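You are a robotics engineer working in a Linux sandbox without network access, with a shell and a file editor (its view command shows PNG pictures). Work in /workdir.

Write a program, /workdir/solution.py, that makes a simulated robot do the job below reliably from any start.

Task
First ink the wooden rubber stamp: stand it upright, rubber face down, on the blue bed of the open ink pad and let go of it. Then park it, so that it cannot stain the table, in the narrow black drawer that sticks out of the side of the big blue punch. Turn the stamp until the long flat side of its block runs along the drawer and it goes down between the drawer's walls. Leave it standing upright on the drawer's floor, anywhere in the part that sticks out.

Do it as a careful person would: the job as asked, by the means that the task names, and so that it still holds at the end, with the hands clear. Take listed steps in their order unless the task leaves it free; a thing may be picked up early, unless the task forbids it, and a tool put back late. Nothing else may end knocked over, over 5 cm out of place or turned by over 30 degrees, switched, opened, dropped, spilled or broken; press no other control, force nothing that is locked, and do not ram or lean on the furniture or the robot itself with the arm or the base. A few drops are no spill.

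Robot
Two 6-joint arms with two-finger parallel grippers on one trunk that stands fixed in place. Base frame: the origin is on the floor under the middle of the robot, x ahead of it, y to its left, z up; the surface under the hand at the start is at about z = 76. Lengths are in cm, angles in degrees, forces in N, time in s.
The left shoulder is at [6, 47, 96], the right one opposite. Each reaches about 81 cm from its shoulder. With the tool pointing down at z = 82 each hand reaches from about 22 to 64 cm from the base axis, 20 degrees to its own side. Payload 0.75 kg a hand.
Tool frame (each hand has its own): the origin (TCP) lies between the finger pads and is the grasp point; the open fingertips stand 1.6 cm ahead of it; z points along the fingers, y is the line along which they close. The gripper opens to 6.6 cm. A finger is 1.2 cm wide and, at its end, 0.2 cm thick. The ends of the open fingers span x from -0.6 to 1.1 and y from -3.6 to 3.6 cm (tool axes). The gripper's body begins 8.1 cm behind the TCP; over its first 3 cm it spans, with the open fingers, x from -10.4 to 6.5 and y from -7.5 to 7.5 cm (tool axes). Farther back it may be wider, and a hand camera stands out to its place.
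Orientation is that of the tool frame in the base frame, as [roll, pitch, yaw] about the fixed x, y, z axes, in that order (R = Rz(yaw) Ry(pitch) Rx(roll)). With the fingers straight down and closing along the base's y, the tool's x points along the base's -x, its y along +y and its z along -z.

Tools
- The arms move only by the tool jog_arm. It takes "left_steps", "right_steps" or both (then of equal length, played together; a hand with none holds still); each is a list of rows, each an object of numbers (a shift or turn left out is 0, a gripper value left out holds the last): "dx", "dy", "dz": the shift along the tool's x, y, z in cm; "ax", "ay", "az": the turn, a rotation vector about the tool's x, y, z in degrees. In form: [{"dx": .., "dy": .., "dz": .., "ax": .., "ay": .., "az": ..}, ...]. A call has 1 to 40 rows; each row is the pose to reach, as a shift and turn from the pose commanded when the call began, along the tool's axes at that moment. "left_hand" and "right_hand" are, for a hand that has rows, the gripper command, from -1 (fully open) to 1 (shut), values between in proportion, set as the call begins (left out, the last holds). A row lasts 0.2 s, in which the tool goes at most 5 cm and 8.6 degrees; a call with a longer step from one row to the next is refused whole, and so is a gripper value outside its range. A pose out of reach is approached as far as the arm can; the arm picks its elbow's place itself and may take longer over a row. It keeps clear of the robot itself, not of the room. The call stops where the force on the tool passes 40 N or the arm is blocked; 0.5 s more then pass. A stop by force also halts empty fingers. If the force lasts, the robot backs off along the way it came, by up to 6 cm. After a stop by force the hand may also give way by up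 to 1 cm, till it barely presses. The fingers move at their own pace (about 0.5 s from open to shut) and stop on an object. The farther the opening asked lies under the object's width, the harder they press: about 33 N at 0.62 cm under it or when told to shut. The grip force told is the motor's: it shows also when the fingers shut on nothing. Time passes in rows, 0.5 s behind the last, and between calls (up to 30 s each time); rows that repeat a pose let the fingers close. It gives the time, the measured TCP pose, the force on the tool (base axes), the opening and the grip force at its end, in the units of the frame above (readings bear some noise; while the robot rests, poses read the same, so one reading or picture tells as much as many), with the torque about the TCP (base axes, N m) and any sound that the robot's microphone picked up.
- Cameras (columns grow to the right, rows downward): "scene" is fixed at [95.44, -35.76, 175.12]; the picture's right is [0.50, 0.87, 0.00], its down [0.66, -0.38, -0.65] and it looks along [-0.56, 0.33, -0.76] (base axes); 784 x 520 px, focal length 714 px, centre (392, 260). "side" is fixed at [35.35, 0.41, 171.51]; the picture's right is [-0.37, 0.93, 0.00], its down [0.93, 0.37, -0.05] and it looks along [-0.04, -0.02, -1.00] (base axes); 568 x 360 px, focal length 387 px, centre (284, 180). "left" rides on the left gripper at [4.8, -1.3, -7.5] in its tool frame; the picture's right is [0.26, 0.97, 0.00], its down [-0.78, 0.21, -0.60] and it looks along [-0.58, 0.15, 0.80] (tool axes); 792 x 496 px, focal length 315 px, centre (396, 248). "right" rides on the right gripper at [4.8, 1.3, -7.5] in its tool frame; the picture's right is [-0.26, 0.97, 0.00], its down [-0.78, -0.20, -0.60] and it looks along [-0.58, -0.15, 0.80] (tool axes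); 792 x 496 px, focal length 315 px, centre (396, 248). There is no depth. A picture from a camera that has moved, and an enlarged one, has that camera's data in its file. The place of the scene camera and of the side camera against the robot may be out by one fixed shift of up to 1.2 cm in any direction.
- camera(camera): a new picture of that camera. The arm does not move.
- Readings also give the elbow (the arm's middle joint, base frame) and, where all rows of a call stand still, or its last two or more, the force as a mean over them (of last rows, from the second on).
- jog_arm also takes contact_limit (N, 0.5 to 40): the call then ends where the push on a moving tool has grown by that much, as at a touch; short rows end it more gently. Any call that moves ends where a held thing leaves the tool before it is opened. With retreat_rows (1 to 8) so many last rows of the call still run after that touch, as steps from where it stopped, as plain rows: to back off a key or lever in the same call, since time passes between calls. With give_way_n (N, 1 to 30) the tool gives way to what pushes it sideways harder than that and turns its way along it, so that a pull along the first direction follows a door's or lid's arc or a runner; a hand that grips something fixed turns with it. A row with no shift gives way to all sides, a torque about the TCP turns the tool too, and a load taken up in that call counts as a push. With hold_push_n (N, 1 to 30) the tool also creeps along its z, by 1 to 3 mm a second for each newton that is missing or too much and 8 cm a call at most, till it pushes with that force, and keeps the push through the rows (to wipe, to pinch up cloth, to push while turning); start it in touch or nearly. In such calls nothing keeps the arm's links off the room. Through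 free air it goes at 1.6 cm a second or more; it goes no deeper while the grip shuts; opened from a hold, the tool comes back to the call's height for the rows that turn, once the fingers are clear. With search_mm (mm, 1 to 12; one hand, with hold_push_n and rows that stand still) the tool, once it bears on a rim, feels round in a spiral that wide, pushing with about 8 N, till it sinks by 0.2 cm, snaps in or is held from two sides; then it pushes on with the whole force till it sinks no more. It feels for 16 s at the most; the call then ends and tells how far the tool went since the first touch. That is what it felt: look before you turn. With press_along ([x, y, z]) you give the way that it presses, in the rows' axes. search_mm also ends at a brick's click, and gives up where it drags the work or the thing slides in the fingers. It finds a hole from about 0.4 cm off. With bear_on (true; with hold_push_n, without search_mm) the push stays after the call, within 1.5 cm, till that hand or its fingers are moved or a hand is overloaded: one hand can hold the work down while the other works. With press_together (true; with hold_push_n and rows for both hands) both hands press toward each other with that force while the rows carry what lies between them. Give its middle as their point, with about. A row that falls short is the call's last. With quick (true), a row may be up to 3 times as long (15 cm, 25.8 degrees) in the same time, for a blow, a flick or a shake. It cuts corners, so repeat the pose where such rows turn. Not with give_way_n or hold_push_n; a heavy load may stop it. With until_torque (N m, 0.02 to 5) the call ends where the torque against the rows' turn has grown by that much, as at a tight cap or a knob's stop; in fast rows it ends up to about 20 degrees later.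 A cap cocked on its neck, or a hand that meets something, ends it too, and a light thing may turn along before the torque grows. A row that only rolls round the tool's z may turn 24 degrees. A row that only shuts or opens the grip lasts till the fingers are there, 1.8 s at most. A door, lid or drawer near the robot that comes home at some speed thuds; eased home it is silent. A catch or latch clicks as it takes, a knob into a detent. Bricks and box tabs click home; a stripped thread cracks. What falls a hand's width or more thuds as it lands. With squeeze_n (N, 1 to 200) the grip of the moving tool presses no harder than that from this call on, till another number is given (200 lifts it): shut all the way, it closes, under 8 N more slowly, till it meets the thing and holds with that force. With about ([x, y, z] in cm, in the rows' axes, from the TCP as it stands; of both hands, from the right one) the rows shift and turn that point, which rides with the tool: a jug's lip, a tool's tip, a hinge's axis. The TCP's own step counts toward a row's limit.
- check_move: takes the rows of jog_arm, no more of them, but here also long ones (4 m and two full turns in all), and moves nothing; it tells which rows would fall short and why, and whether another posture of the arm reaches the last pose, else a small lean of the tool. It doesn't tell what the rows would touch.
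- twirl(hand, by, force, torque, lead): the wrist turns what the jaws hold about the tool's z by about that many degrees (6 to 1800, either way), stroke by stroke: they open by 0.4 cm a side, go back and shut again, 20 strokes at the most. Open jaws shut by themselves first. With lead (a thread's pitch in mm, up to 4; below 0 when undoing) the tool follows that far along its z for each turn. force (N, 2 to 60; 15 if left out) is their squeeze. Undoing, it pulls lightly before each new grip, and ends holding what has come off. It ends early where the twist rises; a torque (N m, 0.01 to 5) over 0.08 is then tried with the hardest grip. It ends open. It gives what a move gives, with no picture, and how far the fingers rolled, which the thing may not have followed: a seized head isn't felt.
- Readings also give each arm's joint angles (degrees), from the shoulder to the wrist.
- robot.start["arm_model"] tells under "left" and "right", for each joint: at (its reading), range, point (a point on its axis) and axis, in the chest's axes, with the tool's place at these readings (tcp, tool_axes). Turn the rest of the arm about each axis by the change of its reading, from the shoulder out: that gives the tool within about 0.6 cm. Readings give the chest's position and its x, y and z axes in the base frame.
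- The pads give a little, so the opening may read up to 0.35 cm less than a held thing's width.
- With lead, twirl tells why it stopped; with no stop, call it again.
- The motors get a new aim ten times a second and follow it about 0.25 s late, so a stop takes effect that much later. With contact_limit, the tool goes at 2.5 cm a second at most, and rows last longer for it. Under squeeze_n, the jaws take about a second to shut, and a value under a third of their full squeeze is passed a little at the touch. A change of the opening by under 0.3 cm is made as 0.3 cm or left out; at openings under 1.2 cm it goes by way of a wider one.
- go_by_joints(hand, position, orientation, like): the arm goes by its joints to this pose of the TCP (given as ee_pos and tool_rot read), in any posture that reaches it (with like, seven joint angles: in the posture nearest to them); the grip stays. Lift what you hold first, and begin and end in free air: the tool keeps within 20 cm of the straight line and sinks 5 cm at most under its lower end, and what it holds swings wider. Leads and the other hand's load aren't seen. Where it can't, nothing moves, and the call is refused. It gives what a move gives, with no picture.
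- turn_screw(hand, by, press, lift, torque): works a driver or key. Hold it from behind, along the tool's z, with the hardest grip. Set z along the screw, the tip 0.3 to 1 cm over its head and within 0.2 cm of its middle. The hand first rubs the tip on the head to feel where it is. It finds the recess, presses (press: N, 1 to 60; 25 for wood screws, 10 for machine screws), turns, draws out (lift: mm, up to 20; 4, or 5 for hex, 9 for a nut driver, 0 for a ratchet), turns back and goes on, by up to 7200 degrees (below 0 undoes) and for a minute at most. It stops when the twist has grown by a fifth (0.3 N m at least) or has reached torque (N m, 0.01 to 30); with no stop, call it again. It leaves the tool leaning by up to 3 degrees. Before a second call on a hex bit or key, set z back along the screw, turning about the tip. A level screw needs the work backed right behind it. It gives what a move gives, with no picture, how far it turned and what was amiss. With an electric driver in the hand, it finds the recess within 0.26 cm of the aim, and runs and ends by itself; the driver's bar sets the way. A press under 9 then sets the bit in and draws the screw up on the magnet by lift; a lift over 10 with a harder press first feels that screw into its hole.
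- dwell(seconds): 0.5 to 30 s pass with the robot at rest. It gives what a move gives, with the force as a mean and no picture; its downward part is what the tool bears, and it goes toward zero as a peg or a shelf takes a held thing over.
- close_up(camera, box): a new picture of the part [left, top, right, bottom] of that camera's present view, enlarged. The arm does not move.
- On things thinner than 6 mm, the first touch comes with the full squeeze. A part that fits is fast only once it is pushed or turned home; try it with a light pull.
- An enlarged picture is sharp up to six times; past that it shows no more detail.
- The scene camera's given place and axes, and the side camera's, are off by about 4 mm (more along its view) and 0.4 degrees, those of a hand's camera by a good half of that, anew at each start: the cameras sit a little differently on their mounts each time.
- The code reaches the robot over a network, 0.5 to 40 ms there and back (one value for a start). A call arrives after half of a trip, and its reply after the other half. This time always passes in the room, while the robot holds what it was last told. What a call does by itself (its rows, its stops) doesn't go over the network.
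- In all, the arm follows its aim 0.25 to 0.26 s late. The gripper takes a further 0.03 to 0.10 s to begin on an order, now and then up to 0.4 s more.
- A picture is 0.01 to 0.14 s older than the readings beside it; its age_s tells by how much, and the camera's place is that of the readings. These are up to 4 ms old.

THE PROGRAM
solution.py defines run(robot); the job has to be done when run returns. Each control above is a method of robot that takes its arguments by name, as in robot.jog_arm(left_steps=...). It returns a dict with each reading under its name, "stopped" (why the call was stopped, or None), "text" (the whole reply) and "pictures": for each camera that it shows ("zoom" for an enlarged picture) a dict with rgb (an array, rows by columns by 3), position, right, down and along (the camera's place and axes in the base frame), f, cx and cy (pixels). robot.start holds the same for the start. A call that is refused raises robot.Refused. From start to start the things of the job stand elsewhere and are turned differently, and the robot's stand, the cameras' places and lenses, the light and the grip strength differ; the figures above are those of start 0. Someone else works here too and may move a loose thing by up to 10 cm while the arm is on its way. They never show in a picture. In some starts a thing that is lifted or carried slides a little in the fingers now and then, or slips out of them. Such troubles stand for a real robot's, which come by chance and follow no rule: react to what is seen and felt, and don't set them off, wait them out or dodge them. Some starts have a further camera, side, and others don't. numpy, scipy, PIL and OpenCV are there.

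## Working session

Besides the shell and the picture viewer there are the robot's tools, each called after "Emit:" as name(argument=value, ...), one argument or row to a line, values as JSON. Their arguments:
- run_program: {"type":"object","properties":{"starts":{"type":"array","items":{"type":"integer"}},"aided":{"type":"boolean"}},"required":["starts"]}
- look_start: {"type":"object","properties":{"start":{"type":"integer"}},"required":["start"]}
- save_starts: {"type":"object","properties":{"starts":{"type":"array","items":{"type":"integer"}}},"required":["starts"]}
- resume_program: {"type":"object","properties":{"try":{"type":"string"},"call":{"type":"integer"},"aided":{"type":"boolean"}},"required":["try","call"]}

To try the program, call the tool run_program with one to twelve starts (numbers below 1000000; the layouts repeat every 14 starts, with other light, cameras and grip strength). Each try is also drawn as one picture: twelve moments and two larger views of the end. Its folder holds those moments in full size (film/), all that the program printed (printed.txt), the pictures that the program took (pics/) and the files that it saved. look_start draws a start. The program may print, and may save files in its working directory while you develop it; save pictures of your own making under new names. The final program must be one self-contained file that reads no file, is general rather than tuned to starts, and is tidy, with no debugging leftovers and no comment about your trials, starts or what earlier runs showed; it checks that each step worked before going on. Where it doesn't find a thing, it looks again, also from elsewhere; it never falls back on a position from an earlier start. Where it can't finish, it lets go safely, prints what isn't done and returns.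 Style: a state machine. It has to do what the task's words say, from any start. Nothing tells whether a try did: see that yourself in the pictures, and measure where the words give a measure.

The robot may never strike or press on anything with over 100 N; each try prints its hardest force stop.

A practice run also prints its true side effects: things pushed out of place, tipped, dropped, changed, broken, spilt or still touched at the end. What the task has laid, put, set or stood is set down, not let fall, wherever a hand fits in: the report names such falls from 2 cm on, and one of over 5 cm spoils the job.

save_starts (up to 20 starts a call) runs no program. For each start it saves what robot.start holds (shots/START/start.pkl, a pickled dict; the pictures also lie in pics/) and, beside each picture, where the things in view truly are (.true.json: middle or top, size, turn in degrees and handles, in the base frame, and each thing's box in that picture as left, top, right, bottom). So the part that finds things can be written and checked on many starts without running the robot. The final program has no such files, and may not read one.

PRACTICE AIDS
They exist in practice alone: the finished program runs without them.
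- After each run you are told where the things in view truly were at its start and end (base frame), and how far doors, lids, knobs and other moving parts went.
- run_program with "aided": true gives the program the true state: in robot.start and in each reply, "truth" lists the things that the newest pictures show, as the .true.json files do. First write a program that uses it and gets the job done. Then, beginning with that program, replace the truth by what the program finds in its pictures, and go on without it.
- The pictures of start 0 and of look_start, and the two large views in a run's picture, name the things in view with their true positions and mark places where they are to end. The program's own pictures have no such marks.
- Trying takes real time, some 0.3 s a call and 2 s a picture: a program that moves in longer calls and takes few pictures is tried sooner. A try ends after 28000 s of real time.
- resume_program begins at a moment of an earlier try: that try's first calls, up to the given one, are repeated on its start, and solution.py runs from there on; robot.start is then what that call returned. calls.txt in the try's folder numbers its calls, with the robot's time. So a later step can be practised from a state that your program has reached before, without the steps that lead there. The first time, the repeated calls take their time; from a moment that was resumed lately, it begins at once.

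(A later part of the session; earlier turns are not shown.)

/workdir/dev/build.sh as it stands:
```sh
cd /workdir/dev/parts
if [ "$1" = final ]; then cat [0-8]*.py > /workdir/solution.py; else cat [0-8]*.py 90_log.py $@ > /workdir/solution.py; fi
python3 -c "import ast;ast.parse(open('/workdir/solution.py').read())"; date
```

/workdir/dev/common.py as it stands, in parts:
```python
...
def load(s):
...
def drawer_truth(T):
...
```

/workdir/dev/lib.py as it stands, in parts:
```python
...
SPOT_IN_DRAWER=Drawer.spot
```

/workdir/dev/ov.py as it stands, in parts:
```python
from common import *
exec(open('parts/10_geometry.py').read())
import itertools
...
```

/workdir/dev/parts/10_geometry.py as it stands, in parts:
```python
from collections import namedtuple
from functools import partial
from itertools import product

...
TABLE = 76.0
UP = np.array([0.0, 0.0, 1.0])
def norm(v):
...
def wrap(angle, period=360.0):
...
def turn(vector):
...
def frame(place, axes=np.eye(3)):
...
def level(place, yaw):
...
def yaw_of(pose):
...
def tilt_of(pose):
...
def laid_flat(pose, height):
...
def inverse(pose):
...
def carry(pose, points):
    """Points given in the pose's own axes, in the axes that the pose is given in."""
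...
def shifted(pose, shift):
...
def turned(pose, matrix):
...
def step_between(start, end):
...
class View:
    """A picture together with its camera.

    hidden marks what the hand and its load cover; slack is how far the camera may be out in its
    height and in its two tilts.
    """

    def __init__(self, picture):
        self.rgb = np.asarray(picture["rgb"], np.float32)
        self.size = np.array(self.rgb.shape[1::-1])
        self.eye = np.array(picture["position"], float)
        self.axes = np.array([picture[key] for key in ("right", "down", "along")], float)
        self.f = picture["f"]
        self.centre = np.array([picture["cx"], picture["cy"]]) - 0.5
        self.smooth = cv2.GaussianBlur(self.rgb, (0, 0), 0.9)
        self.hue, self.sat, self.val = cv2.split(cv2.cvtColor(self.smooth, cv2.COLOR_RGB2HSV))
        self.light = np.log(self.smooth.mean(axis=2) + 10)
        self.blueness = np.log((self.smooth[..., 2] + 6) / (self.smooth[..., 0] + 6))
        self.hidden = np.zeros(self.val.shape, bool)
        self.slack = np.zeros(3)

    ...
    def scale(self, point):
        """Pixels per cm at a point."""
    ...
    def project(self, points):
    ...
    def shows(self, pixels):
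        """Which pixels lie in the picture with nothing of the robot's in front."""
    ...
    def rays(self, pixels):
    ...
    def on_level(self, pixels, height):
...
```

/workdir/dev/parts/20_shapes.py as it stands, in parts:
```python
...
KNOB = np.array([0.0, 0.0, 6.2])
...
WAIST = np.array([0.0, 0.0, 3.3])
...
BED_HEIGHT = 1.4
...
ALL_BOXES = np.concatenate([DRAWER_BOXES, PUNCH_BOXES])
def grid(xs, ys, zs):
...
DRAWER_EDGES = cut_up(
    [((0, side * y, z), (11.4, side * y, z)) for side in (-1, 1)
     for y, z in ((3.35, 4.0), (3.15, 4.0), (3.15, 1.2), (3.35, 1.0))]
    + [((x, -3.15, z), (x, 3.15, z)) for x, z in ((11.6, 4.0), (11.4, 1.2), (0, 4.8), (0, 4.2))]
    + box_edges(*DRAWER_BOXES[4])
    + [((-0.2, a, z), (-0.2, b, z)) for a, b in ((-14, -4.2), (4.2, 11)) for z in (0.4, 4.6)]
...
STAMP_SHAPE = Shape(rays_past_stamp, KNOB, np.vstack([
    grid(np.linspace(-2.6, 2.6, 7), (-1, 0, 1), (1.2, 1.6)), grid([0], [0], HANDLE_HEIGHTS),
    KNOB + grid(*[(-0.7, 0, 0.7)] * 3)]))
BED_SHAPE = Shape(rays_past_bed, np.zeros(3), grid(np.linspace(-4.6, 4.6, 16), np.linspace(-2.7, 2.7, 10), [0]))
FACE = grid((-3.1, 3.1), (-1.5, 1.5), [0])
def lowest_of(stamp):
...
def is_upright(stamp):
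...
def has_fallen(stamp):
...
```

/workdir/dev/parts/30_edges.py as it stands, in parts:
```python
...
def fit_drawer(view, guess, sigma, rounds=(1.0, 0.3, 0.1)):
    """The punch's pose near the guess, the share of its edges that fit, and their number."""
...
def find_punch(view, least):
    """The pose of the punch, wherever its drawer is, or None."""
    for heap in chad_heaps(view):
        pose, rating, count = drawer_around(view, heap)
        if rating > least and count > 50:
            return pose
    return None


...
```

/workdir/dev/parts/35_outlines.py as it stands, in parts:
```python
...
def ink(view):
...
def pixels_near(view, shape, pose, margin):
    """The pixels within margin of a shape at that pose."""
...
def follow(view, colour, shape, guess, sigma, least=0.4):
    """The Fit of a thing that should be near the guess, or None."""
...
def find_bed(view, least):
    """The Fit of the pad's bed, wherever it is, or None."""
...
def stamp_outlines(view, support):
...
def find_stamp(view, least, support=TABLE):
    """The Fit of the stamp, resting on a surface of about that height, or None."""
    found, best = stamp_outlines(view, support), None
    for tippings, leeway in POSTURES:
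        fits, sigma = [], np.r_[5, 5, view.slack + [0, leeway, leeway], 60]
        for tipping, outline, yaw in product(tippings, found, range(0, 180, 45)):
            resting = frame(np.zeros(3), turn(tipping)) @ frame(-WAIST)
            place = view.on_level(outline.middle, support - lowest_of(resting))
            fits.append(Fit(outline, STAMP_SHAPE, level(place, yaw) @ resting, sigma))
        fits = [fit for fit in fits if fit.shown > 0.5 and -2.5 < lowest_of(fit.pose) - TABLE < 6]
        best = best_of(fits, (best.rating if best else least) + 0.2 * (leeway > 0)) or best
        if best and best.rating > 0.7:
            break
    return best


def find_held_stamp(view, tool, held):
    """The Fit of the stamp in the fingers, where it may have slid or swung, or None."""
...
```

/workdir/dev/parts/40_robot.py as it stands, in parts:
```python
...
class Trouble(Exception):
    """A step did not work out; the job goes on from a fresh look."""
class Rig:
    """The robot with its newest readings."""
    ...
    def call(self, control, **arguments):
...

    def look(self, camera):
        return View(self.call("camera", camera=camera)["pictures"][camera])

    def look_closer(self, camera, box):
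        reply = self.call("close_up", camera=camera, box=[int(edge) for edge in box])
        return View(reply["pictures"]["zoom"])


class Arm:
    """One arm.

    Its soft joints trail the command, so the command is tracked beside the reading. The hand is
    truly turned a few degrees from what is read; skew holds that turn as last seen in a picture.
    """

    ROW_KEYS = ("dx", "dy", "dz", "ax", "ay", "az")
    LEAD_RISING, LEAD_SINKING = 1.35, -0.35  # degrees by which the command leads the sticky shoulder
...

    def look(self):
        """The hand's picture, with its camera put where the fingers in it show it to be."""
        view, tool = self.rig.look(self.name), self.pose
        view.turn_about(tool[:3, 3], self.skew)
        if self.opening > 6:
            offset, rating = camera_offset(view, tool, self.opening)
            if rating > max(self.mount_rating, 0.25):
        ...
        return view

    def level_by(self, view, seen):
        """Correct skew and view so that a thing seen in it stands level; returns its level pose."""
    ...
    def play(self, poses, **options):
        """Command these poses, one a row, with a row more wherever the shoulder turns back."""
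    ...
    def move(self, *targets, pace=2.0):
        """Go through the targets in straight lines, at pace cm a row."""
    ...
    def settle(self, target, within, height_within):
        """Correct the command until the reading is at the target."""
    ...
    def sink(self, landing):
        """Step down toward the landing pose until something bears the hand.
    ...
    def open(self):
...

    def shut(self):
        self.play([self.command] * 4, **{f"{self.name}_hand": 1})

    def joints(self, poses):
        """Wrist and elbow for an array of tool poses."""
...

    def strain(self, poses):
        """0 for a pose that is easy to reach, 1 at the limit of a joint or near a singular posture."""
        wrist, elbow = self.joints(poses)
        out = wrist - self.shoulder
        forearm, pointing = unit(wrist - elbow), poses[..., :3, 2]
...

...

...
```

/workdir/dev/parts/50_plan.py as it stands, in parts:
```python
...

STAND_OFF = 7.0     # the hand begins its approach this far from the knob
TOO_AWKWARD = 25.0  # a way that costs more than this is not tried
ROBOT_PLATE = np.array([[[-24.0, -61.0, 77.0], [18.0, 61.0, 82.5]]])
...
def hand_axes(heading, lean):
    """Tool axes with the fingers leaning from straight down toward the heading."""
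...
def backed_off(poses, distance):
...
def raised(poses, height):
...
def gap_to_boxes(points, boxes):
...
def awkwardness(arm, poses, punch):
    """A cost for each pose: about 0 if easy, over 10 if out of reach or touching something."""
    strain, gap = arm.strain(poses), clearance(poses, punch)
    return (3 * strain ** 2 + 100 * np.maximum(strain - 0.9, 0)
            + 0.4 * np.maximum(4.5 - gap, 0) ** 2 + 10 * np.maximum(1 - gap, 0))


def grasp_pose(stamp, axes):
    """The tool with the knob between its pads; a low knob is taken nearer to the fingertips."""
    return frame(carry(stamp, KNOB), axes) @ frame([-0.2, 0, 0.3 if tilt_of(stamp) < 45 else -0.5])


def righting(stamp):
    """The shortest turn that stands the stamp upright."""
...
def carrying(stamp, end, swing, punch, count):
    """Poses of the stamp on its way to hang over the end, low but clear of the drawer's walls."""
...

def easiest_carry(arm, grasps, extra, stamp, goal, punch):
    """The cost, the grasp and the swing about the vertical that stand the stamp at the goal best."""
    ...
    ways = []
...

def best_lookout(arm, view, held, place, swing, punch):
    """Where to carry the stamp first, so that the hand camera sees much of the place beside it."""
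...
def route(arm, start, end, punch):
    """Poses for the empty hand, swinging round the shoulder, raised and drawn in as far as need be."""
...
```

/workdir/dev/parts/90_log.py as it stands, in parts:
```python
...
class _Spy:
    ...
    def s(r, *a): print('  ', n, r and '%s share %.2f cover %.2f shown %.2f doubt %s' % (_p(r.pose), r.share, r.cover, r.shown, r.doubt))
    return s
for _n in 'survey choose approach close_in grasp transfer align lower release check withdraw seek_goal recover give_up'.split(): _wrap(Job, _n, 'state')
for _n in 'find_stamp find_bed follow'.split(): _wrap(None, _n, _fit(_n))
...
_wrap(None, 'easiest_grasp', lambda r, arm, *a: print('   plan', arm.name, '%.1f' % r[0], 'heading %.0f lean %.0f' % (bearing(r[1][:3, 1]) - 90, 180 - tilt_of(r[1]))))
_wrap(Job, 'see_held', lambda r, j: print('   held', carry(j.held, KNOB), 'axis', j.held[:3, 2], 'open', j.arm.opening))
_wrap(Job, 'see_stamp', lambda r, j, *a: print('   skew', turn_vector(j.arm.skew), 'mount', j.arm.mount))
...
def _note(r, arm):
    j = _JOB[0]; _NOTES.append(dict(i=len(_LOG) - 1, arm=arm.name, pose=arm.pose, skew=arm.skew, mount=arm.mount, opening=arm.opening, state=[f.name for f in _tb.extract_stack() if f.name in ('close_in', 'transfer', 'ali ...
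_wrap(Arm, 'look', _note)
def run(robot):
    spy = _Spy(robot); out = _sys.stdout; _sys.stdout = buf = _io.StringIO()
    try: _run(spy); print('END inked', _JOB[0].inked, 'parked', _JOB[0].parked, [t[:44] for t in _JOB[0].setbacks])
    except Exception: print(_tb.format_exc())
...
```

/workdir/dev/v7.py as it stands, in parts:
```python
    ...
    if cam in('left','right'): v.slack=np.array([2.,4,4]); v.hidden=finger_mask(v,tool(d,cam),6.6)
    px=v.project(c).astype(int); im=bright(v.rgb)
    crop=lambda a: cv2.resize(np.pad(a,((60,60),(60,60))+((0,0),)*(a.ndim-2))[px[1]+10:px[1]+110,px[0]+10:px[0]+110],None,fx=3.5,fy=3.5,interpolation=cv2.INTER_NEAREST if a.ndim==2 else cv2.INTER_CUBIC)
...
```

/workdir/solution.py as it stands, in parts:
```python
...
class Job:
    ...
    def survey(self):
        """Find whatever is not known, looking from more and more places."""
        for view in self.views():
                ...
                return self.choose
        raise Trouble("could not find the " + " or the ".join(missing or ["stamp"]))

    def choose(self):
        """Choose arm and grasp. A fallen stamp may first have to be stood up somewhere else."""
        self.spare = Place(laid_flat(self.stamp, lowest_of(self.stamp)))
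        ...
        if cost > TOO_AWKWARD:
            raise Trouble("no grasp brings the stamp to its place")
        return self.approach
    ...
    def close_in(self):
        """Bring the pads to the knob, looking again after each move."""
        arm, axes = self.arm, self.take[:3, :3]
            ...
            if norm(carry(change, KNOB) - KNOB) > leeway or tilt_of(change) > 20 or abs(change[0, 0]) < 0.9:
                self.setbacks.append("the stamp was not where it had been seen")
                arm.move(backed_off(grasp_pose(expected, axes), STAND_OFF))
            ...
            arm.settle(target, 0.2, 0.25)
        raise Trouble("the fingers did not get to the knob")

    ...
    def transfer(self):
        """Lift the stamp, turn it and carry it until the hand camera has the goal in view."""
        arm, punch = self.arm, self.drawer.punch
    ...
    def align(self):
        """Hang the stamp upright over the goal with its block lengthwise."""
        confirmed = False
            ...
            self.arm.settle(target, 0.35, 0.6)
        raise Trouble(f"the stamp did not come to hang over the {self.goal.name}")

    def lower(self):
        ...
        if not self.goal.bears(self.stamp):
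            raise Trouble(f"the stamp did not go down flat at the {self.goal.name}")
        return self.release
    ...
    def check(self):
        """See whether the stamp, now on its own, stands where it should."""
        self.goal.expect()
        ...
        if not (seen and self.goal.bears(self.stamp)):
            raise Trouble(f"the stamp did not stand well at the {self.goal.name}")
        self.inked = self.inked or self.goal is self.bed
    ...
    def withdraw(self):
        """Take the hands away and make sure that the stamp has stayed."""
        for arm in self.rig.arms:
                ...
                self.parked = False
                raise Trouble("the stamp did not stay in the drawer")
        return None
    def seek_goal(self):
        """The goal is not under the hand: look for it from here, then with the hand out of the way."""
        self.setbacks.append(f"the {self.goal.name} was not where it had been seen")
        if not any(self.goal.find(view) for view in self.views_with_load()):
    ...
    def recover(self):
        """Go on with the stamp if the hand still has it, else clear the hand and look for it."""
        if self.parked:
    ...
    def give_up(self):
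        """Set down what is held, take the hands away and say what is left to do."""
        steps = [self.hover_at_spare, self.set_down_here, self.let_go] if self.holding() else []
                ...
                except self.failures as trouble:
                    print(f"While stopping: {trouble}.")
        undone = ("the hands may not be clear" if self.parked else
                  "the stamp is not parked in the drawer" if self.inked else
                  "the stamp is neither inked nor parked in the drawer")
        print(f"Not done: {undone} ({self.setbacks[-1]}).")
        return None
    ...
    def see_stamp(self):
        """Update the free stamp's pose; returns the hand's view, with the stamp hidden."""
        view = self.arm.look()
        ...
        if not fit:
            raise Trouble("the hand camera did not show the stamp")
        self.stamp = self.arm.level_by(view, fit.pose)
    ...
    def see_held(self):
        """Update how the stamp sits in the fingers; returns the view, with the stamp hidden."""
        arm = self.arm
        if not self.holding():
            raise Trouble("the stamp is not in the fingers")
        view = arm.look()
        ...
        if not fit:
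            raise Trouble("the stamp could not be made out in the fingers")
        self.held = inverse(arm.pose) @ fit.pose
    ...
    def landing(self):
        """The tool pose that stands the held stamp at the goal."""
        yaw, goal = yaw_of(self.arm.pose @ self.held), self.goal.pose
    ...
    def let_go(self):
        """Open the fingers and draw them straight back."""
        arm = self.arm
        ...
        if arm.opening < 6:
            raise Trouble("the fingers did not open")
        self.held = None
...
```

View /workdir/view/b.png

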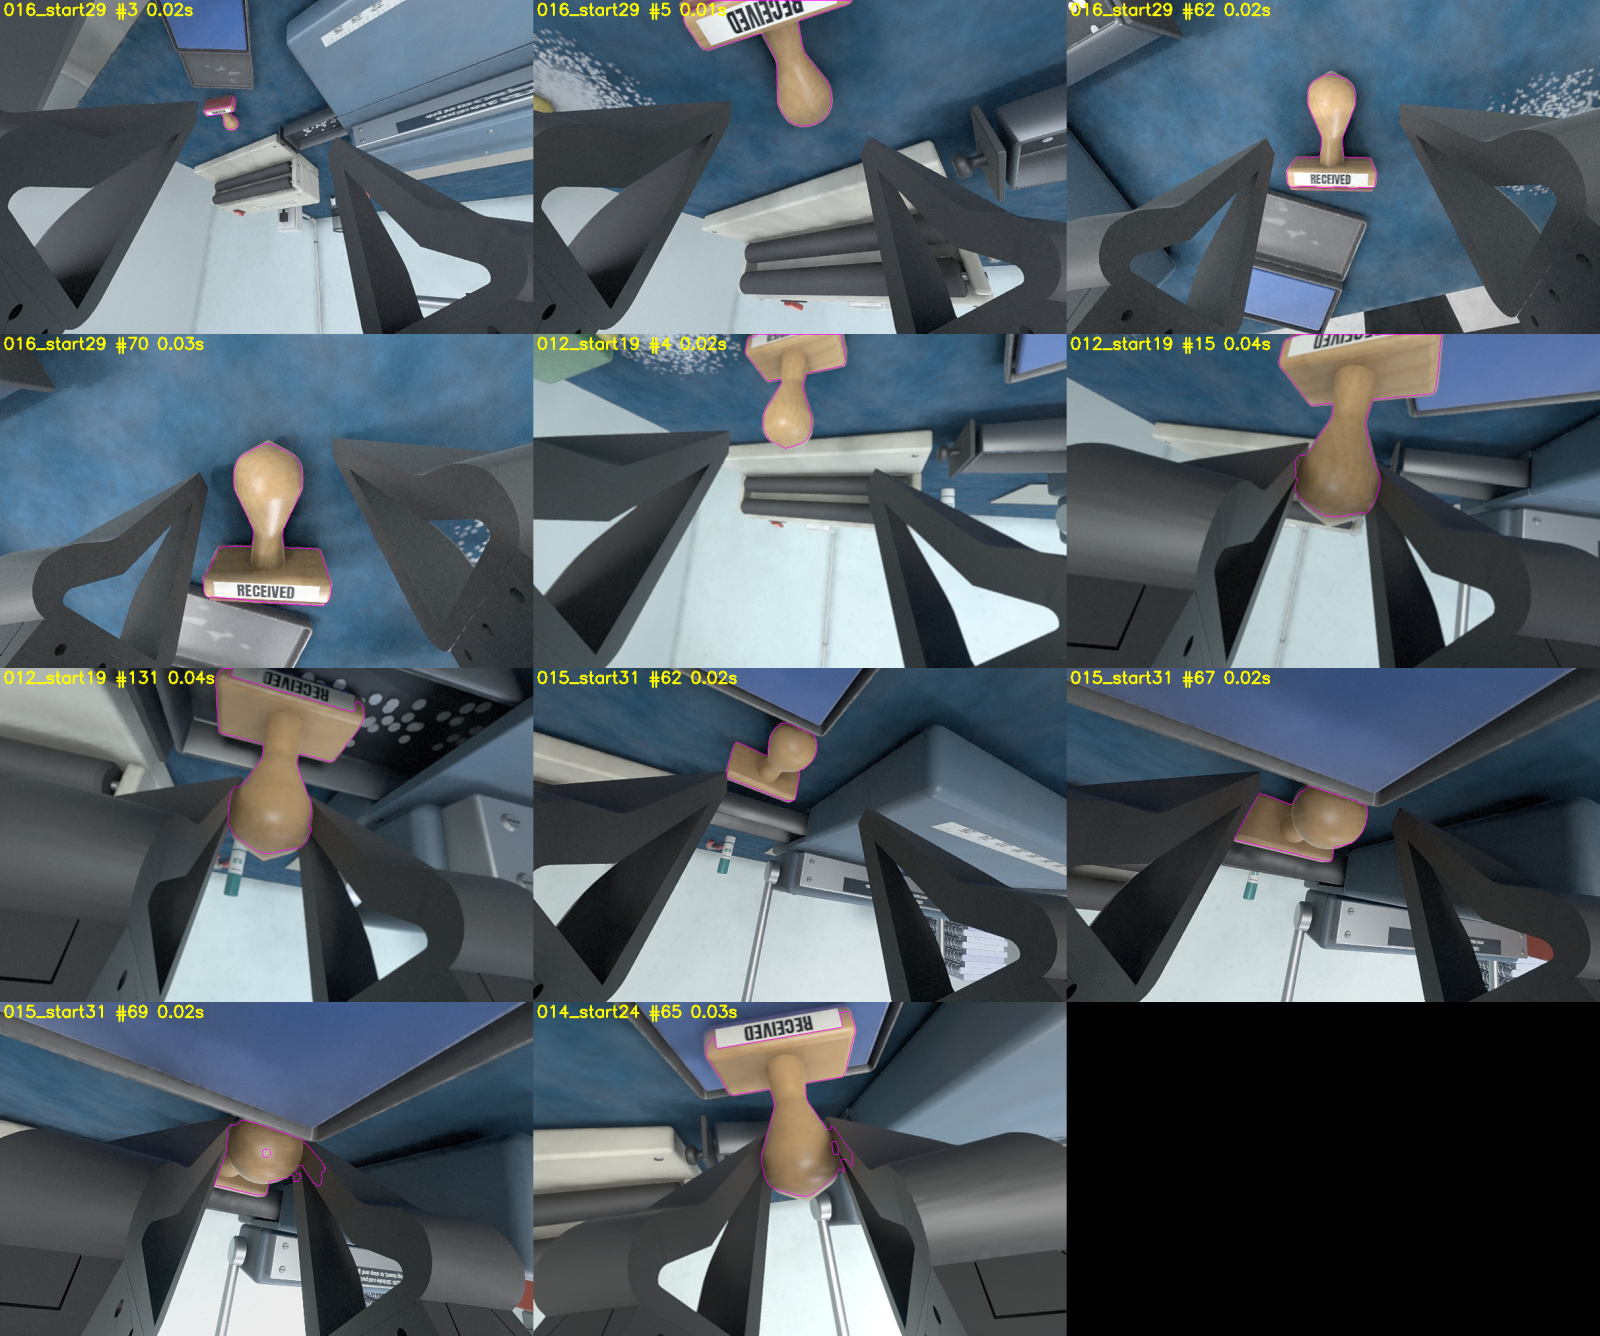

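```bash
cd /workdir/dev; sed -i 's/px=v.project(c).astype(int)/px=np.clip(v.project(c),0,v.size-1).astype(int)/' v7.py; python3 v7.py
```

```text
(no output)
```

View /workdir/view/b.png

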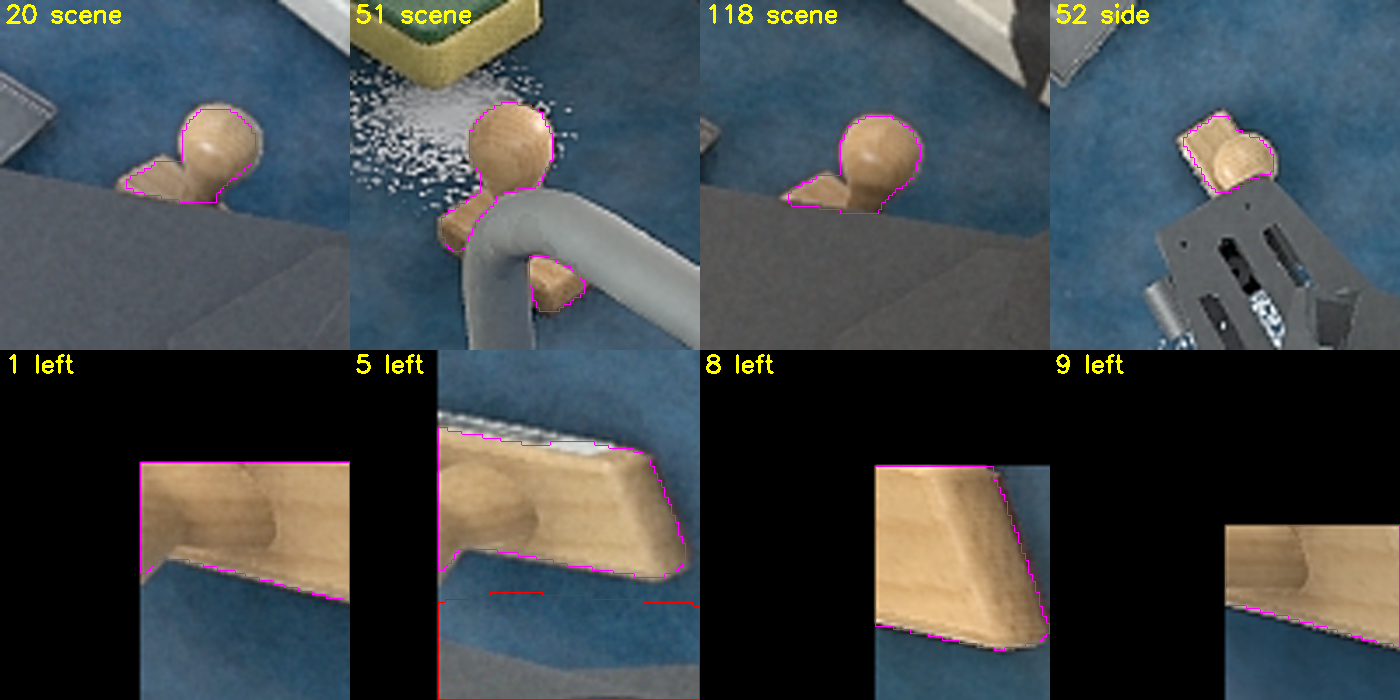

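```bash
cd /workdir/dev; cat > ed.py <<'E'
def sub(p,a,b):
    p='/workdir/dev/parts/'+p; s=open(p).read(); assert s.count(a)==1,(p,a,s.count(a)); open(p,'w').write(s.replace(a,b))
def span(p,a,z,b):
    """replace from a up to (not including) z"""
    p='/workdir/dev/parts/'+p; s=open(p).read(); i=s.index(a); j=s.index(z,i+1) if z else len(s); open(p,'w').write(s[:i]+b+s[j:])
E
python3 - <<'E'
from ed import *
sub('35_outlines.py','''        fits = [fit for fit in fits if fit.shown > 0.5 and -2.5 < lowest_of(fit.pose) - TABLE < 6]
''','''        fits = [fit for fit in fits if fit.shown > 0.5 and -2.5 < lowest_of(fit.pose) - TABLE < 6
                and view.shows(view.project(carry(fit.pose, [KNOB, WAIST]))).all()]
''')
span('40_robot.py','    def look(self, camera):','class Arm:','''    def look(self, camera):
        return View(self.call("camera", camera=camera)["pictures"][camera], camera)

    def look_closer(self, view, middle, share):
        """An enlargement of that share of a view's width and height, around a pixel."""
        half = min(share, 1) * view.size / 2
        middle = np.clip(middle, half, view.size - half)
        box = np.r_[middle - half, middle + half].astype(int).tolist()
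        closer = View(self.call("close_up", camera=view.camera, box=box)["pictures"]["zoom"], view.camera)
        closer.eye, closer.axes, closer.slack = view.eye, view.axes, view.slack
        hidden = view.hidden[box[1]:box[3], box[0]:box[2]].astype(np.uint8)
        closer.hidden = cv2.resize(hidden, tuple(closer.size.tolist())) > 0
        return closer


''')
sub('10_geometry.py','''    def __init__(self, picture):
''','''    def __init__(self, picture, camera=None):
        self.camera = camera
''')
span('40_robot.py','    def shut(self):','    def joints','''    def shut(self, squeeze=200):
        self.play([self.command] * 8, **{f"{self.name}_hand": 1}, squeeze_n=squeeze)

''')
sub('40_robot.py','''        wrist, elbow = self.joints(poses)
        out =''','''        poses = np.concatenate([frame(np.zeros(3), self.skew.T) @ poses[..., :3], poses[..., 3:]], axis=-1)
        wrist, elbow = self.joints(poses)
        out =''')
sub('50_plan.py','STAND_OFF = 7.0 ','STAND_OFF = 8.5 ')
sub('50_plan.py','(3 * strain ** 2','(5 * strain ** 2')
sub('50_plan.py','0.3 if tilt_of(stamp) < 45 else -0.5','-0.6 if has_fallen(stamp) else 0.3')
span('50_plan.py','def easiest_carry','def best_lookout','''def swung_up(stamp):
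    """Where a fallen stamp comes to hang once it has been raised loosely by its knob."""
    knob = carry(stamp, KNOB) - 4 * stamp[:3, 2]
    knob[2] = lowest_of(stamp) + 8
    axes = turn(righting(stamp) * (1 - 20 / tilt_of(stamp))) @ stamp[:3, :3]
    return frame(knob, axes) @ frame(-KNOB)


def carry_costs(arm, grasps, stamp, goal, punch):
    """For both swings about the vertical that line the stamp up with the goal, each grasp's cost."""
    nearest = wrap(yaw_of(goal) - yaw_of(turned(stamp, turn(righting(stamp)))), 180)
    costs = {}
    for swing in (nearest, nearest - np.copysign(180, nearest)):
        path = carrying(stamp, goal[:3, 3], swing, punch, 5)
        tools = [pose @ inverse(stamp) @ grasps for pose in (*path, frame(goal[:3, 3], path[-1, :3, :3]))]
        tools.append(backed_off(tools[-1], STAND_OFF))
        costs[swing] = (swing / 120) ** 2 + awkwardness(arm, np.array(tools), punch).max(axis=0)
    return costs


def easiest_grasp(arm, stamp, goal, punch):
    """The cost and the tool pose of the best grasp for taking the stamp to the goal."""
    grasps = np.array([grasp_pose(stamp, hand_axes(heading, lean)) for heading in range(-180, 180, 10)
                       for lean in range(0 if is_upright(stamp) else -40, 61, 5)])
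    grasps = grasps[np.abs(grasps[:, :3, 1] @ stamp[:3, 2]) < 0.3]
    costs = np.maximum(awkwardness(arm, grasps, punch), awkwardness(arm, backed_off(grasps, STAND_OFF), punch))
    carried = swung_up(stamp) if has_fallen(stamp) else stamp
    holds = frame(carry(carried, KNOB) - carry(stamp, KNOB)) @ grasps
    handle = carried[:3, 2] @ holds[:, :3, :3]
    slant = np.degrees(np.arctan2(-handle[:, 0], -handle[:, 2]))
    costs += ((slant - 15) / (20 if is_upright(stamp) else 35)) ** 2
    costs += np.minimum(*carry_costs(arm, holds, carried, goal, punch).values())
    return costs.min(), grasps[costs.argmin()]


''')
E
cat > parts/55_places.py <<'E'
# ---------------------------------------------------------------------------
# Places where the stamp is stood. A place's pose is the pose that the stamp is to have there.
# ---------------------------------------------------------------------------

class Place:
    """A bare spot, for standing the stamp between two grasps."""

    name = "table"
    hover = 2.6                  # the stamp is aligned this high over the place
    extent = (50.0, 50.0, 50.0)  # how far from the place the corners of the stamp's face may be
    landmarks = np.zeros((1, 3))
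    lookouts = np.zeros((1, 3))  # where the carried stamp may hang while the hand looks at the place

    def __init__(self, pose=None):
        self.pose, self.lost = pose, pose is None
        self.doubt, self.used_lookouts = None, []

    def found_at(self, pose, height):
        self.pose, self.lost = laid_flat(pose, height), False

    def expect(self):
        """Take the pose as only roughly known."""
        self.doubt = np.array([1.4, 1.4, 0.7, 1.8, 1.8, 3.5])

    def see(self, view):
        """Refine the pose from a hand's view; returns whether the place was there."""
        return True

    def may_be_unseen(self, view):
        """Whether the place can still be where it was, though this view did not bear it out."""
        return True

    def bears(self, stamp):
        return is_upright(stamp) and np.all(np.abs(carry(inverse(self.pose) @ stamp, FACE)) < self.extent)


class Bed(Place):
    name = "ink pad"
    extent = (5.0, 3.1, 1.2)
    landmarks = BED_SHAPE.filling
    lookouts = grid(range(-6, 7, 2), range(-6, 7, 2), [0])

    def find(self, view):
        fit = find_bed(view, 0.6)
        if fit:
            self.found_at(fit.pose, TABLE + BED_HEIGHT)

    def see(self, view):
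        fit = follow(view, ink(view), BED_SHAPE, self.pose, self.doubt, 0.5)
        if fit:
            self.found_at(fit.pose, fit.pose[2, 3])
            self.doubt = np.hypot(fit.doubt, [0.3, 0.3, 0.2, 0.7, 0.7, 1.0])
        return bool(fit)

    def may_be_unseen(self, view):
        return view.shows(view.project(carry(self.pose, self.landmarks))).mean() < 0.08


class Drawer(Place):
    name = "drawer"
    hover = 3.8
    extent = (5.8, 3.3, 1.2)
    spot = np.array([6.4, 0.0, 1.8])  # in the punch's axes
    landmarks = DRAWER_EDGES.mean(axis=1) - spot
    lookouts = grid([0], range(-8, 9), [0])

    @property
    def punch(self):
        return None if self.pose is None else self.pose @ frame(-self.spot)

    def find(self, view):
        punch = find_punch(view, 0.58)
        if punch is not None:
            self.found_at(punch @ frame(self.spot), TABLE + self.spot[2])

    def see(self, view):
        starts = self.doubt[0] * np.array([[0, 0, 0], [1, 0, 0], [-1, 0, 0], [0, 1, 0], [0, -1, 0]])
        fits = [fit_drawer(view, self.punch @ frame(start), self.doubt) for start in starts]
        punch, rating, count = max(fits, key=lambda fit: (fit[1] - 0.3) * np.sqrt(fit[2]))
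        # Each further visit follows a new sighting from afar, so a dimmer picture will do.
        if rating < max(0.53 - 0.03 * len(self.used_lookouts), 0.41) or count < 15:
            return False
        pose = punch @ frame(self.spot)
        self.found_at(pose, pose[2, 3])
        self.doubt = np.array([0.6, 0.6, 0.4, 1.5, 1.5, 2.0])
        return True


E
cat > parts/60_job.py <<'E'
# ---------------------------------------------------------------------------
# The job, as a state machine: each state does one step and returns the next state.
# ---------------------------------------------------------------------------

MOST_SETBACKS = 20


class Job:
    def __init__(self, robot):
        self.rig = Rig(robot)
        self.failures = (Trouble, robot.Refused)
        self.bed, self.drawer = Bed(), Drawer()
        self.stamp = None              # its pose when last seen on its own
        self.arm = self.take = None    # the working arm and its grasp
        self.held = None               # the stamp's pose in that hand
        self.goal = self.spare = None  # where the stamp is bound for, and where it last stood
        self.inked = self.parked = False
        self.setbacks = []
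        self.retries = 0               # since the fingers last shut or opened on the stamp

    def run(self):
        state = self.survey
        while state:
            try:
                state = state()
            except self.failures as trouble:
                self.setbacks.append(str(trouble))
                state = self.recover
            if state and len(self.setbacks) > MOST_SETBACKS:
                state = self.give_up

    # --- the states of the job ---

    def survey(self):
        """Find whatever is not known, looking from more and more places."""
        places = [self.drawer] if self.inked else [self.bed, self.drawer]
        for view in self.views():
            if self.stamp is None:
                self.stamp = self.spot_stamp(view)
            missing = [place.name for place in places if not self.spot_place(place, view)]
            if self.stamp is not None and not missing:
                return self.choose
        raise Trouble("could not find the " + " or the ".join(missing or ["stamp"]))

    def choose(self):
        """Choose arm and grasp. A fallen stamp may first have to be stood up somewhere else."""
        if is_upright(self.stamp) or not self.spare:
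            self.spare = Place(laid_flat(self.stamp, lowest_of(self.stamp)))
        goals = [(self.drawer if self.inked else self.bed, 0)]
        if not is_upright(self.stamp):
            goals += [(self.bed, 4)] * (self.inked and not self.bed.lost)
            goals += [(Place(level(self.spare.pose[:3, 3], yaw)), 10) for yaw in range(0, 180, 45)]
        ways = [(*easiest_grasp(arm, self.stamp, goal.pose, self.drawer.punch), arm, goal, detour)
                for arm in self.rig.arms for goal, detour in goals]
        cost, self.take, self.arm, self.goal, _ = min(ways, key=lambda way: way[0] + way[-1])
        if cost > TOO_AWKWARD:
            raise Trouble("no grasp brings the stamp to its place")
        return self.approach

    def approach(self):
        self.park_arms(but=self.arm)
        self.travel(self.arm, backed_off(self.take, STAND_OFF))
        return self.close_in

    def close_in(self):
        """Bring the pads to the knob, looking again after each move."""
        arm, axes = self.arm, self.take[:3, :3]
        for distance, leeway in ((3.8, 3.5), (0, 1.8), (0, 1.0), (0, 1.0), (0, 1.0)):
            expected = self.stamp
            self.see_stamp()
            change = inverse(expected) @ self.stamp
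            if norm(carry(change, KNOB) - KNOB) > leeway or tilt_of(change) > 20 or abs(change[0, 0]) < 0.9:
                self.setbacks.append("the stamp was not where it had been seen")
                arm.move(backed_off(grasp_pose(expected, axes), STAND_OFF))
                return self.choose
            target = backed_off(grasp_pose(self.stamp, axes), distance)
            if distance == 0 and norm(target[:3, 3] - arm.pose[:3, 3]) < 0.35:
                return self.swing_up if has_fallen(self.stamp) else self.grasp
            arm.settle(target, 0.2, 0.25)
        raise Trouble("the fingers did not get to the knob")

    def swing_up(self):
        """Raise a fallen stamp loosely by its knob, so that the block swings in under it."""
        arm, hanging = self.arm, swung_up(self.stamp)
        shift = carry(hanging, KNOB) - carry(self.stamp, KNOB)
        arm.shut(squeeze=4)
        arm.shut(squeeze=1.5)
        held = inverse(shifted(arm.pose, shift)) @ hanging
        arm.move(shifted(arm.command, shift * [0.3, 0.3, 0.6]), shifted(arm.command, shift), pace=0.3)
        self.stamp = arm.pose @ held
        return self.grasp

    def grasp(self):
        held = inverse(self.arm.pose) @ self.stamp
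        self.arm.shut()
        self.see_held(held)
        self.retries = 0
        return self.transfer

    def transfer(self):
        """Lift the stamp, turn it and carry it until the hand camera has the goal in view."""
        arm, punch = self.arm, self.drawer.punch
        view = self.see_held(self.held)
        stamp = arm.pose @ self.held
        costs = carry_costs(arm, arm.pose, stamp, self.goal.pose, punch)
        swing = min(costs, key=costs.get)
        if costs[swing] > 1.5 * TOO_AWKWARD:
            self.setbacks.append(f"the {self.goal.name} was out of reach with that grasp")
            return self.put_back
        lookout = best_lookout(arm, view, self.held, self.goal, swing, punch)
        path = carrying(stamp, lookout, swing, punch, 9) @ inverse(self.held)
        arm.settle(path[0], 1.0, 0.8)
        self.check_grip()
        arm.move(*path[1:], pace=1.5)
        self.goal.used_lookouts.append(lookout)
        self.goal.expect()
        return self.align

    def align(self):
        """Hang the stamp upright over the goal with its block lengthwise."""
        confirmed = False
        for _ in range(6):
            view = self.see_held(self.held)
            confirmed = self.goal.see(view) or (confirmed and self.goal.may_be_unseen(view))
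            if not confirmed:
                return self.seek_goal
            target = raised(self.landing(), self.goal.hover)
            miss = step_between(self.arm.pose, target)
            if norm(miss[:2]) < 0.6 and abs(miss[2]) < 1 and norm(miss[3:]) < 4:
                return self.lower
            self.arm.settle(target, 0.35, 0.6)
        raise Trouble(f"the stamp did not come to hang over the {self.goal.name}")

    def lower(self):
        self.arm.sink(self.landing())
        self.see_held(self.held)
        self.stamp = self.arm.pose @ self.held
        if not self.goal.bears(self.stamp):
            raise Trouble(f"the stamp did not go down flat at the {self.goal.name}")
        return self.release

    def release(self):
        self.let_go()
        return self.check

    def check(self):
        """See whether the stamp, now on its own, stands where it should."""
        self.goal.expect()
        view = self.see_stamp()
        if not ((self.goal.see(view) or self.goal.may_be_unseen(view)) and self.goal.bears(self.stamp)):
            raise Trouble(f"the stamp did not stand well at the {self.goal.name}")
        self.inked = self.inked or self.goal is self.bed
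        self.parked = self.goal is self.drawer
        return self.withdraw if self.parked else self.choose

    def withdraw(self):
        """Take the hands away and make sure that the stamp has stayed."""
        self.park_arms()
        for camera in self.rig.fixed_cameras:
            fit = find_stamp(self.rig.look(camera), 0.6, self.stamp[2, 3])
            if fit and norm(carry(fit.pose, WAIST) - carry(self.stamp, WAIST)) > 7:
                self.parked = False
                raise Trouble("the stamp did not stay in the drawer")
        return None

    # --- the states after a setback ---

    def seek_goal(self):
        """The goal is not under the hand: look for it from here, then with the hand out of the way."""
        self.setbacks.append(f"the {self.goal.name} was not where it had been seen")
        self.goal.lost = True
        for view in self.views_with_load():
            self.goal.find(view)
            if not self.goal.lost:
                return self.transfer
        return self.put_back

    def put_back(self):
        """Stand the stamp where it last stood, to begin afresh."""
        self.hover_at_spare()
        self.set_down_here()
        self.let_go()
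        self.stamp = None
        return self.survey

    def recover(self):
        """Go on with the stamp if the hand still has it, else clear the hand and look for it."""
        self.retries += 1
        if self.parked:
            return self.withdraw
        if self.holding():
            return self.transfer if self.retries <= 3 else self.put_back
        if self.arm:
            self.let_go()
        self.stamp = None
        return self.survey

    def give_up(self):
        """Set down what is held, take the hands away and say what is left to do."""
        steps = [self.hover_at_spare, self.set_down_here] if self.holding() else []
        for step in steps + [self.let_go] * bool(self.arm) + [self.park_arms]:
            for _ in range(3):
                try:
                    step()
                    break
                except self.failures as trouble:
                    print(f"While stopping: {trouble}.")
        undone = ("the hands may not be clear" if self.parked else
                  "the stamp is not parked in the drawer" if self.inked else
                  "the stamp is neither inked nor parked in the drawer")
        print(f"Not done: {undone} ({self.setbacks[-1]}).")
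        return None

    # --- looking ---

    def views(self):
        """Pictures of the table from the fixed cameras and the hands; a retry begins further on."""
        if not self.setbacks:
            yield from map(self.rig.look, self.rig.fixed_cameras)
        looks = [partial(self.look_past_arms, camera) for camera in self.rig.fixed_cameras]
        looks += [partial(self.look_from_hand, arm, inward, lean)
                  for inward, lean in ((50, 15), (25, -5), (0, 15), (0, -15)) for arm in self.rig.arms]
        first = self.retries % len(looks)
        for look in looks[first:] + looks[:first]:
            yield look()

    def look_past_arms(self, camera):
        self.park_arms()
        return self.rig.look(camera)

    def look_from_hand(self, arm, inward, lean):
        self.park_arms(but=arm)
        heading = -np.sign(arm.shoulder[1]) * inward
        self.travel(arm, frame(arm.shoulder + turn(heading * UP) @ [38, 0, 4], hand_axes(heading, lean)))
        return arm.look()

    def views_with_load(self):
        for moved in (False, True):
            if moved:
                self.hover_at_spare()
            yield self.see_held(self.held)
            yield from map(self.rig.look, self.rig.fixed_cameras)

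    def spot_stamp(self, view):
        """The stamp's pose, or None. Unless it plainly stands, an enlargement decides."""
        fit = find_stamp(view, 0.7)
        if fit and is_upright(fit.pose):
            return fit.pose
        for outline in stamp_outlines(view, TABLE):
            share = 14 * view.scale(view.on_level(outline.middle, TABLE)) / view.size[1]
            fit = find_stamp(self.rig.look_closer(view, outline.middle, share), 0.35)
            if fit:
                return raised(fit.pose, max(TABLE - lowest_of(fit.pose), 0))
        return None

    def spot_place(self, place, view):
        """Whether the place is known, or shows in the view or in an enlarged part of it."""
        if place.lost:
            place.find(view)
        for middle in ((0.5, 0.5), (0.3, 0.3), (0.7, 0.3), (0.3, 0.7), (0.7, 0.7)):
            if place.lost and view.camera in self.rig.fixed_cameras:
                place.find(self.rig.look_closer(view, middle * view.size, 0.6))
        return not place.lost

    def see_stamp(self):
        """Update the free stamp's pose; returns the hand's view, with the stamp hidden."""
        view = self.arm.look()
        fit = find_stamp(view, 0.3, lowest_of(self.stamp))
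        if not fit:
            raise Trouble("the hand camera did not show the stamp")
        self.stamp = self.arm.level_by(view, fit.pose)
        view.hidden |= pixels_near(view, STAMP_SHAPE, self.stamp, 0.35)
        return view

    def see_held(self, expected):
        """Update how the stamp sits in the fingers; returns the view, with the stamp hidden."""
        self.check_grip()
        view = self.arm.look()
        fit = find_held_stamp(view, self.arm.pose, expected)
        if not fit:
            raise Trouble("the stamp could not be made out in the fingers")
        self.held = inverse(self.arm.pose) @ fit.pose
        view.hidden |= pixels_near(view, STAMP_SHAPE, fit.pose, 0.35)
        return view

    # --- moving ---

    def holding(self):
        return self.held is not None and self.arm.grips()

    def check_grip(self):
        if not self.arm.grips():
            raise Trouble("the stamp is not in the fingers")

    def landing(self):
        """The tool pose that stands the held stamp at the goal."""
        yaw, goal = yaw_of(self.arm.pose @ self.held), self.goal.pose
        return level(goal[:3, 3], yaw + wrap(yaw_of(goal) - yaw, 180)) @ inverse(self.held)

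    def travel(self, arm, end):
        arm.move(*route(arm, arm.command, end, self.drawer.punch), pace=4)

    def park_arms(self, but=None):
        for arm in self.rig.arms:
            rest = frame(arm.shoulder + [25, 0, 4], hand_axes(0, 0))
            if arm is not but and np.any(np.abs(arm.pose[:3, 3] - rest[:3, 3] + [6, 0, 0]) > [9, 5, 11]):
                self.travel(arm, rest)

    def hover_at_spare(self):
        """Carry the stamp over the spare place, turned whichever way is easiest."""
        arm, punch = self.arm, self.drawer.punch
        paths = {swing: carrying(arm.pose @ self.held, self.spare.pose[:3, 3], swing, punch, 9) @ inverse(self.held)
                 for swing in range(-120, 121, 20)}
        path = paths[min(paths, key=lambda swing: abs(swing) / 10 + awkwardness(arm, paths[swing], punch).sum())]
        arm.move(*path, pace=1.5)

    def set_down_here(self):
        arm = self.arm
        arm.sink(raised(arm.pose, self.spare.pose[2, 3] - lowest_of(arm.pose @ self.held)))

    def let_go(self):
        """Open the fingers and draw them straight back."""
        arm = self.arm
        arm.open()
        if arm.opening < 6:
            raise Trouble("the fingers did not open")
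        if self.held is not None:
            self.held, self.retries = None, 0
        if arm.pose[2, 3] < TABLE + 13:
            arm.move(backed_off(arm.command, STAND_OFF), pace=1.0)


def run(robot):
    Job(robot).run()
E
python3 - <<'E'
from ed import *
sub('40_robot.py','''    def look(self):
        """The hand''','''    def grips(self):
        """Whether the fingers have stopped on something as wide as the stamp's handle."""
        return 1.0 < self.opening < 4.0

    def look(self):
        """The hand''')
sub('50_plan.py','TOO_AWKWARD = 25.0','TOO_AWKWARD = 40.0')
sub('90_log.py',"close_in grasp transfer","close_in swing_up put_back grasp transfer")
sub('90_log.py',"lambda r, j: print('   held'","lambda r, j, *a: print('   held'")
sub('90_log.py',"[t[:44] for t in _JOB[0].setbacks]","dict(__import__('collections').Counter(t[:44] for t in _JOB[0].setbacks))")
sub('90_log.py',"('close_in', 'transfer',","('close_in', 'grasp', 'transfer',")
E
cat t_plan.py
```

```text
from lib import *
import time
class R: pass
for s in range(14):
    d,T=load(s); r=R(); r.start=d; rig=Rig(r)
    S=level(np.array(T['rubber stamp']['centre'])-3.9*UP,T['rubber stamp']['yaw']); B=level(T['ink pad_top']['top'],T['ink pad_top']['yaw'])
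    o,a=drawer_truth(T); D=level(o,np.degrees(a)); G=D@frame(SPOT_IN_DRAWER); txt=f'{s:2d}'; t0=time.time()
    for A,Z in ((S,B),(B,G)):
        txt+=' ||'
        for arm in rig.arms:
            c,t=easiest_grasp(arm,A,Z,D); c2,_,sw=easiest_carry(arm,t[None],0,A,Z,D)
            txt+=f' | {arm.name[0]} {c:5.1f} {c2:5.1f} h{bearing(t[:3,1])-90:4.0f} l{180-tilt_of(t):3.0f} s{sw:4.0f}'
    print(txt,'%.1f'%(time.time()-t0))
```

```bash
cd /workdir/dev; python3 - <<'E'
from ed import *
span('40_robot.py','    def look_closer','class Arm:','''    def look_closer(self, view, middle, share):
        """An enlargement of that share of a view's width and height, around a pixel."""
        whole = view.whole or view
        half = min(share * whole.f / view.f, 1) * whole.size / 2
        middle = np.clip(whole.project(view.eye + view.rays(middle)), half, whole.size - half)
        left, top, right, bottom = box = np.r_[middle - half, middle + half].astype(int).tolist()
        closer = View(self.call("close_up", camera=view.camera, box=box)["pictures"]["zoom"], view.camera)
        closer.whole, closer.eye, closer.axes, closer.slack = whole, whole.eye, whole.axes, whole.slack
        hidden = whole.hidden[top:bottom, left:right].astype(np.uint8)
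        closer.hidden = cv2.resize(hidden, tuple(closer.size.tolist())) > 0
        return closer


''')
sub('10_geometry.py','''        self.camera = camera
''','''        self.camera, self.whole = camera, None
''')
sub('10_geometry.py','''    height and in its two tilts.
''','''    height and in its two tilts; whole is the view that an enlargement is part of.
''')
span('60_job.py','    def spot_place','    def see_stamp','')
sub('60_job.py','''            missing = [place.name for place in places if not self.spot_place(place, view)]
''','''            for place in places:
                if place.lost:
                    place.find(view)
            missing = [place.name for place in places if place.lost]
''')
span('60_job.py','        looks = [partial','    def views_with_load','''        sources = [self.views_past_arms(camera) for camera in self.rig.fixed_cameras]
        sources += [self.view_from_hand(arm, inward, lean)
                    for inward, lean in ((50, 15), (25, -5), (0, 15), (0, -15)) for arm in self.rig.arms]
        first = max(self.retries - 1, 0) % len(sources)
        for source in sources[first:] + sources[:first]:
            yield from source

    def views_past_arms(self, camera):
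        self.park_arms()
        view = self.rig.look(camera)
        yield view
        for middle in ((0.5, 0.5), (0.3, 0.3), (0.7, 0.3), (0.3, 0.7), (0.7, 0.7)):
            yield self.rig.look_closer(view, middle * view.size, 0.6)

    def view_from_hand(self, arm, inward, lean):
        self.park_arms(but=arm)
        heading = -np.sign(arm.shoulder[1]) * inward
        self.travel(arm, frame(arm.shoulder + turn(heading * UP) @ [36, 0, 4], hand_axes(heading, lean)))
        yield arm.look()

''')
sub('10_geometry.py','from functools import partial\n','')
sub('30_edges.py','if rating > least and count > 50:','if rating > least and count > 50 and abs(pose[2, 3] - TABLE) < 2.2:')
E
cat > t_plan.py <<'E'
from lib import *
import time
from multiprocessing import Pool
class R: pass
def setup(s):
    d,T=load(s); r=R(); r.start=d; r.Refused=KeyError; job=Job(r)
    S=level(np.array(T['rubber stamp']['centre'])-3.9*UP,T['rubber stamp']['yaw']); B=level(T['ink pad_top']['top'],T['ink pad_top']['yaw'])
    o,a=drawer_truth(T); D=level(o,np.degrees(a)); G=D@frame(SPOT_IN_DRAWER)
    job.bed.found_at(B,77.4); job.drawer.found_at(G,77.8)
    return job,S,B,D,G
def one(s):
    job,S,B,D,G=setup(s); txt=f'{s:2d}'; t0=time.time()
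    for A,Z in ((S,B),(B,G)):
        txt+=' ||'
        for arm in job.rig.arms:
            c,t=easiest_grasp(arm,A,Z,D); cs=carry_costs(arm,t,A,Z,D); sw=min(cs,key=cs.get)
            txt+=f' | {arm.name[0]} {c:5.1f} l{180-tilt_of(t):3.0f} s{sw:4.0f}'
    rng=np.random.default_rng(s); res=[]
    for i in range(30):
        job.inked=i%2==1; A,Z=((S,B),(B,G))[i%2]
        p=A[:3,3]+rng.uniform()*(Z[:3,3]-A[:3,3])+rng.normal(size=3)*2
        P=level(p,rng.uniform(0,360))@frame(np.zeros(3),turn([[89,0,0],[0,108,0]][int(rng.uniform()<0.25)]))@frame(-WAIST); P=raised(P,76-lowest_of(P))
        pts=carry(P,np.vstack([FACE,KNOB]))
        if gap_to_boxes(carry(inverse(D),pts),ALL_BOXES).min()<1.6 or pts[:,0].min()<19: continue
        job.stamp=P; job.spare=Place(A)
        try: job.choose(); res.append(job.goal.name[0])
        except Trouble: res.append('X')
    return txt+' '+''.join(res)+' %.0f'%(time.time()-t0)
if __name__=='__main__':
    with Pool(2) as P: print('\n'.join(P.map(one,range(14))))
E
export OMP_NUM_THREADS=1 OPENBLAS_NUM_THREADS=1; python3 t_plan.py
```

```text
 0 || | l   7.0 l 40 s  81 | r   0.5 l 15 s  81 || | l   6.3 l 40 s  99 | r  10.6 l 55 s -81 iiiiiidiiiiiidiiiiiidiiiii 28
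 1 || | l   2.1 l 35 s -38 | r   0.8 l 30 s -38 || | l   5.3 l 30 s  38 | r  87.2 l 60 s  38 iidiiiidtdiiiiidiiiidid 25
 2 || | l  19.5 l 60 s -46 | r   0.1 l 15 s -46 || | l  19.9 l 35 s  46 | r   5.1 l 45 s  46 iiiiiiiiXiiiiiiiiiiidii 24
 3 || | l   6.6 l 45 s  -1 | r   0.1 l 20 s  -1 || | l   5.5 l 40 s   1 | r  12.5 l 60 s   1 iiiidiiiiidiiiiidiiiiiiiii 29
 4 || | l   2.4 l 35 s -74 | r   0.7 l 25 s -74 || | l   5.8 l 25 s  74 | r  70.2 l 60 s-106 iiiididiiiidiiidiiidiiiidi 29
 5 || | l   4.7 l 40 s  19 | r   6.9 l 45 s  19 || | l   5.6 l 40 s -19 | r 114.6 l 60 s -19 iiiiiiiiiiiiiiiiiiiiti 24
 6 || | l 592.9 l 60 s -78 | r   1.7 l  0 s 102 || | l 528.9 l 60 s  78 | r   1.7 l 20 s  78 iiiiiiiddiidididi 20
 7 || | l   2.6 l 35 s -93 | r   0.5 l 15 s  87 || | l   4.7 l 30 s  93 | r  56.8 l 60 s -87 idiiidiiiididiiiiiiiiidi 26
 8 || | l   2.2 l 35 s -60 | r   3.9 l 40 s -60 || | l   5.1 l 25 s  60 | r  94.2 l 60 s  60 ttidtiiiiiiiiiiiii 21
 9 || | l   5.9 l 50 s -39 | r   0.1 l 15 s -39 || | l   7.2 l 40 s  39 | r  11.3 l 60 s  39 iidiiiiiiiiiiiitidiiidii 27
10 || | l  10.3 l 55 s  18 | r   5.0 l 45 s  18 || | l   8.3 l 50 s -18 | r  52.8 l 60 s -18 iidititdtitiiiiititiiii 25
11 || | l   6.6 l 45 s -62 | r   0.3 l 15 s -62 || | l   7.5 l 30 s  62 | r  22.4 l 50 s  62 iiiiiiiiiiidiiiiitiiiidi 27
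12 || | l   7.0 l 40 s  86 | r   0.6 l 20 s  86 || | l   6.4 l 35 s  94 | r  22.7 l 50 s -86 idiiiiiiiiidiiiiiiiidiiiid 28
13 || | l   2.0 l 35 s -23 | r   1.3 l 35 s -23 || | l   4.0 l 35 s  23 | r  57.2 l 60 s  23 idiiiiiiiiidiidiiiitdidiii 29
```

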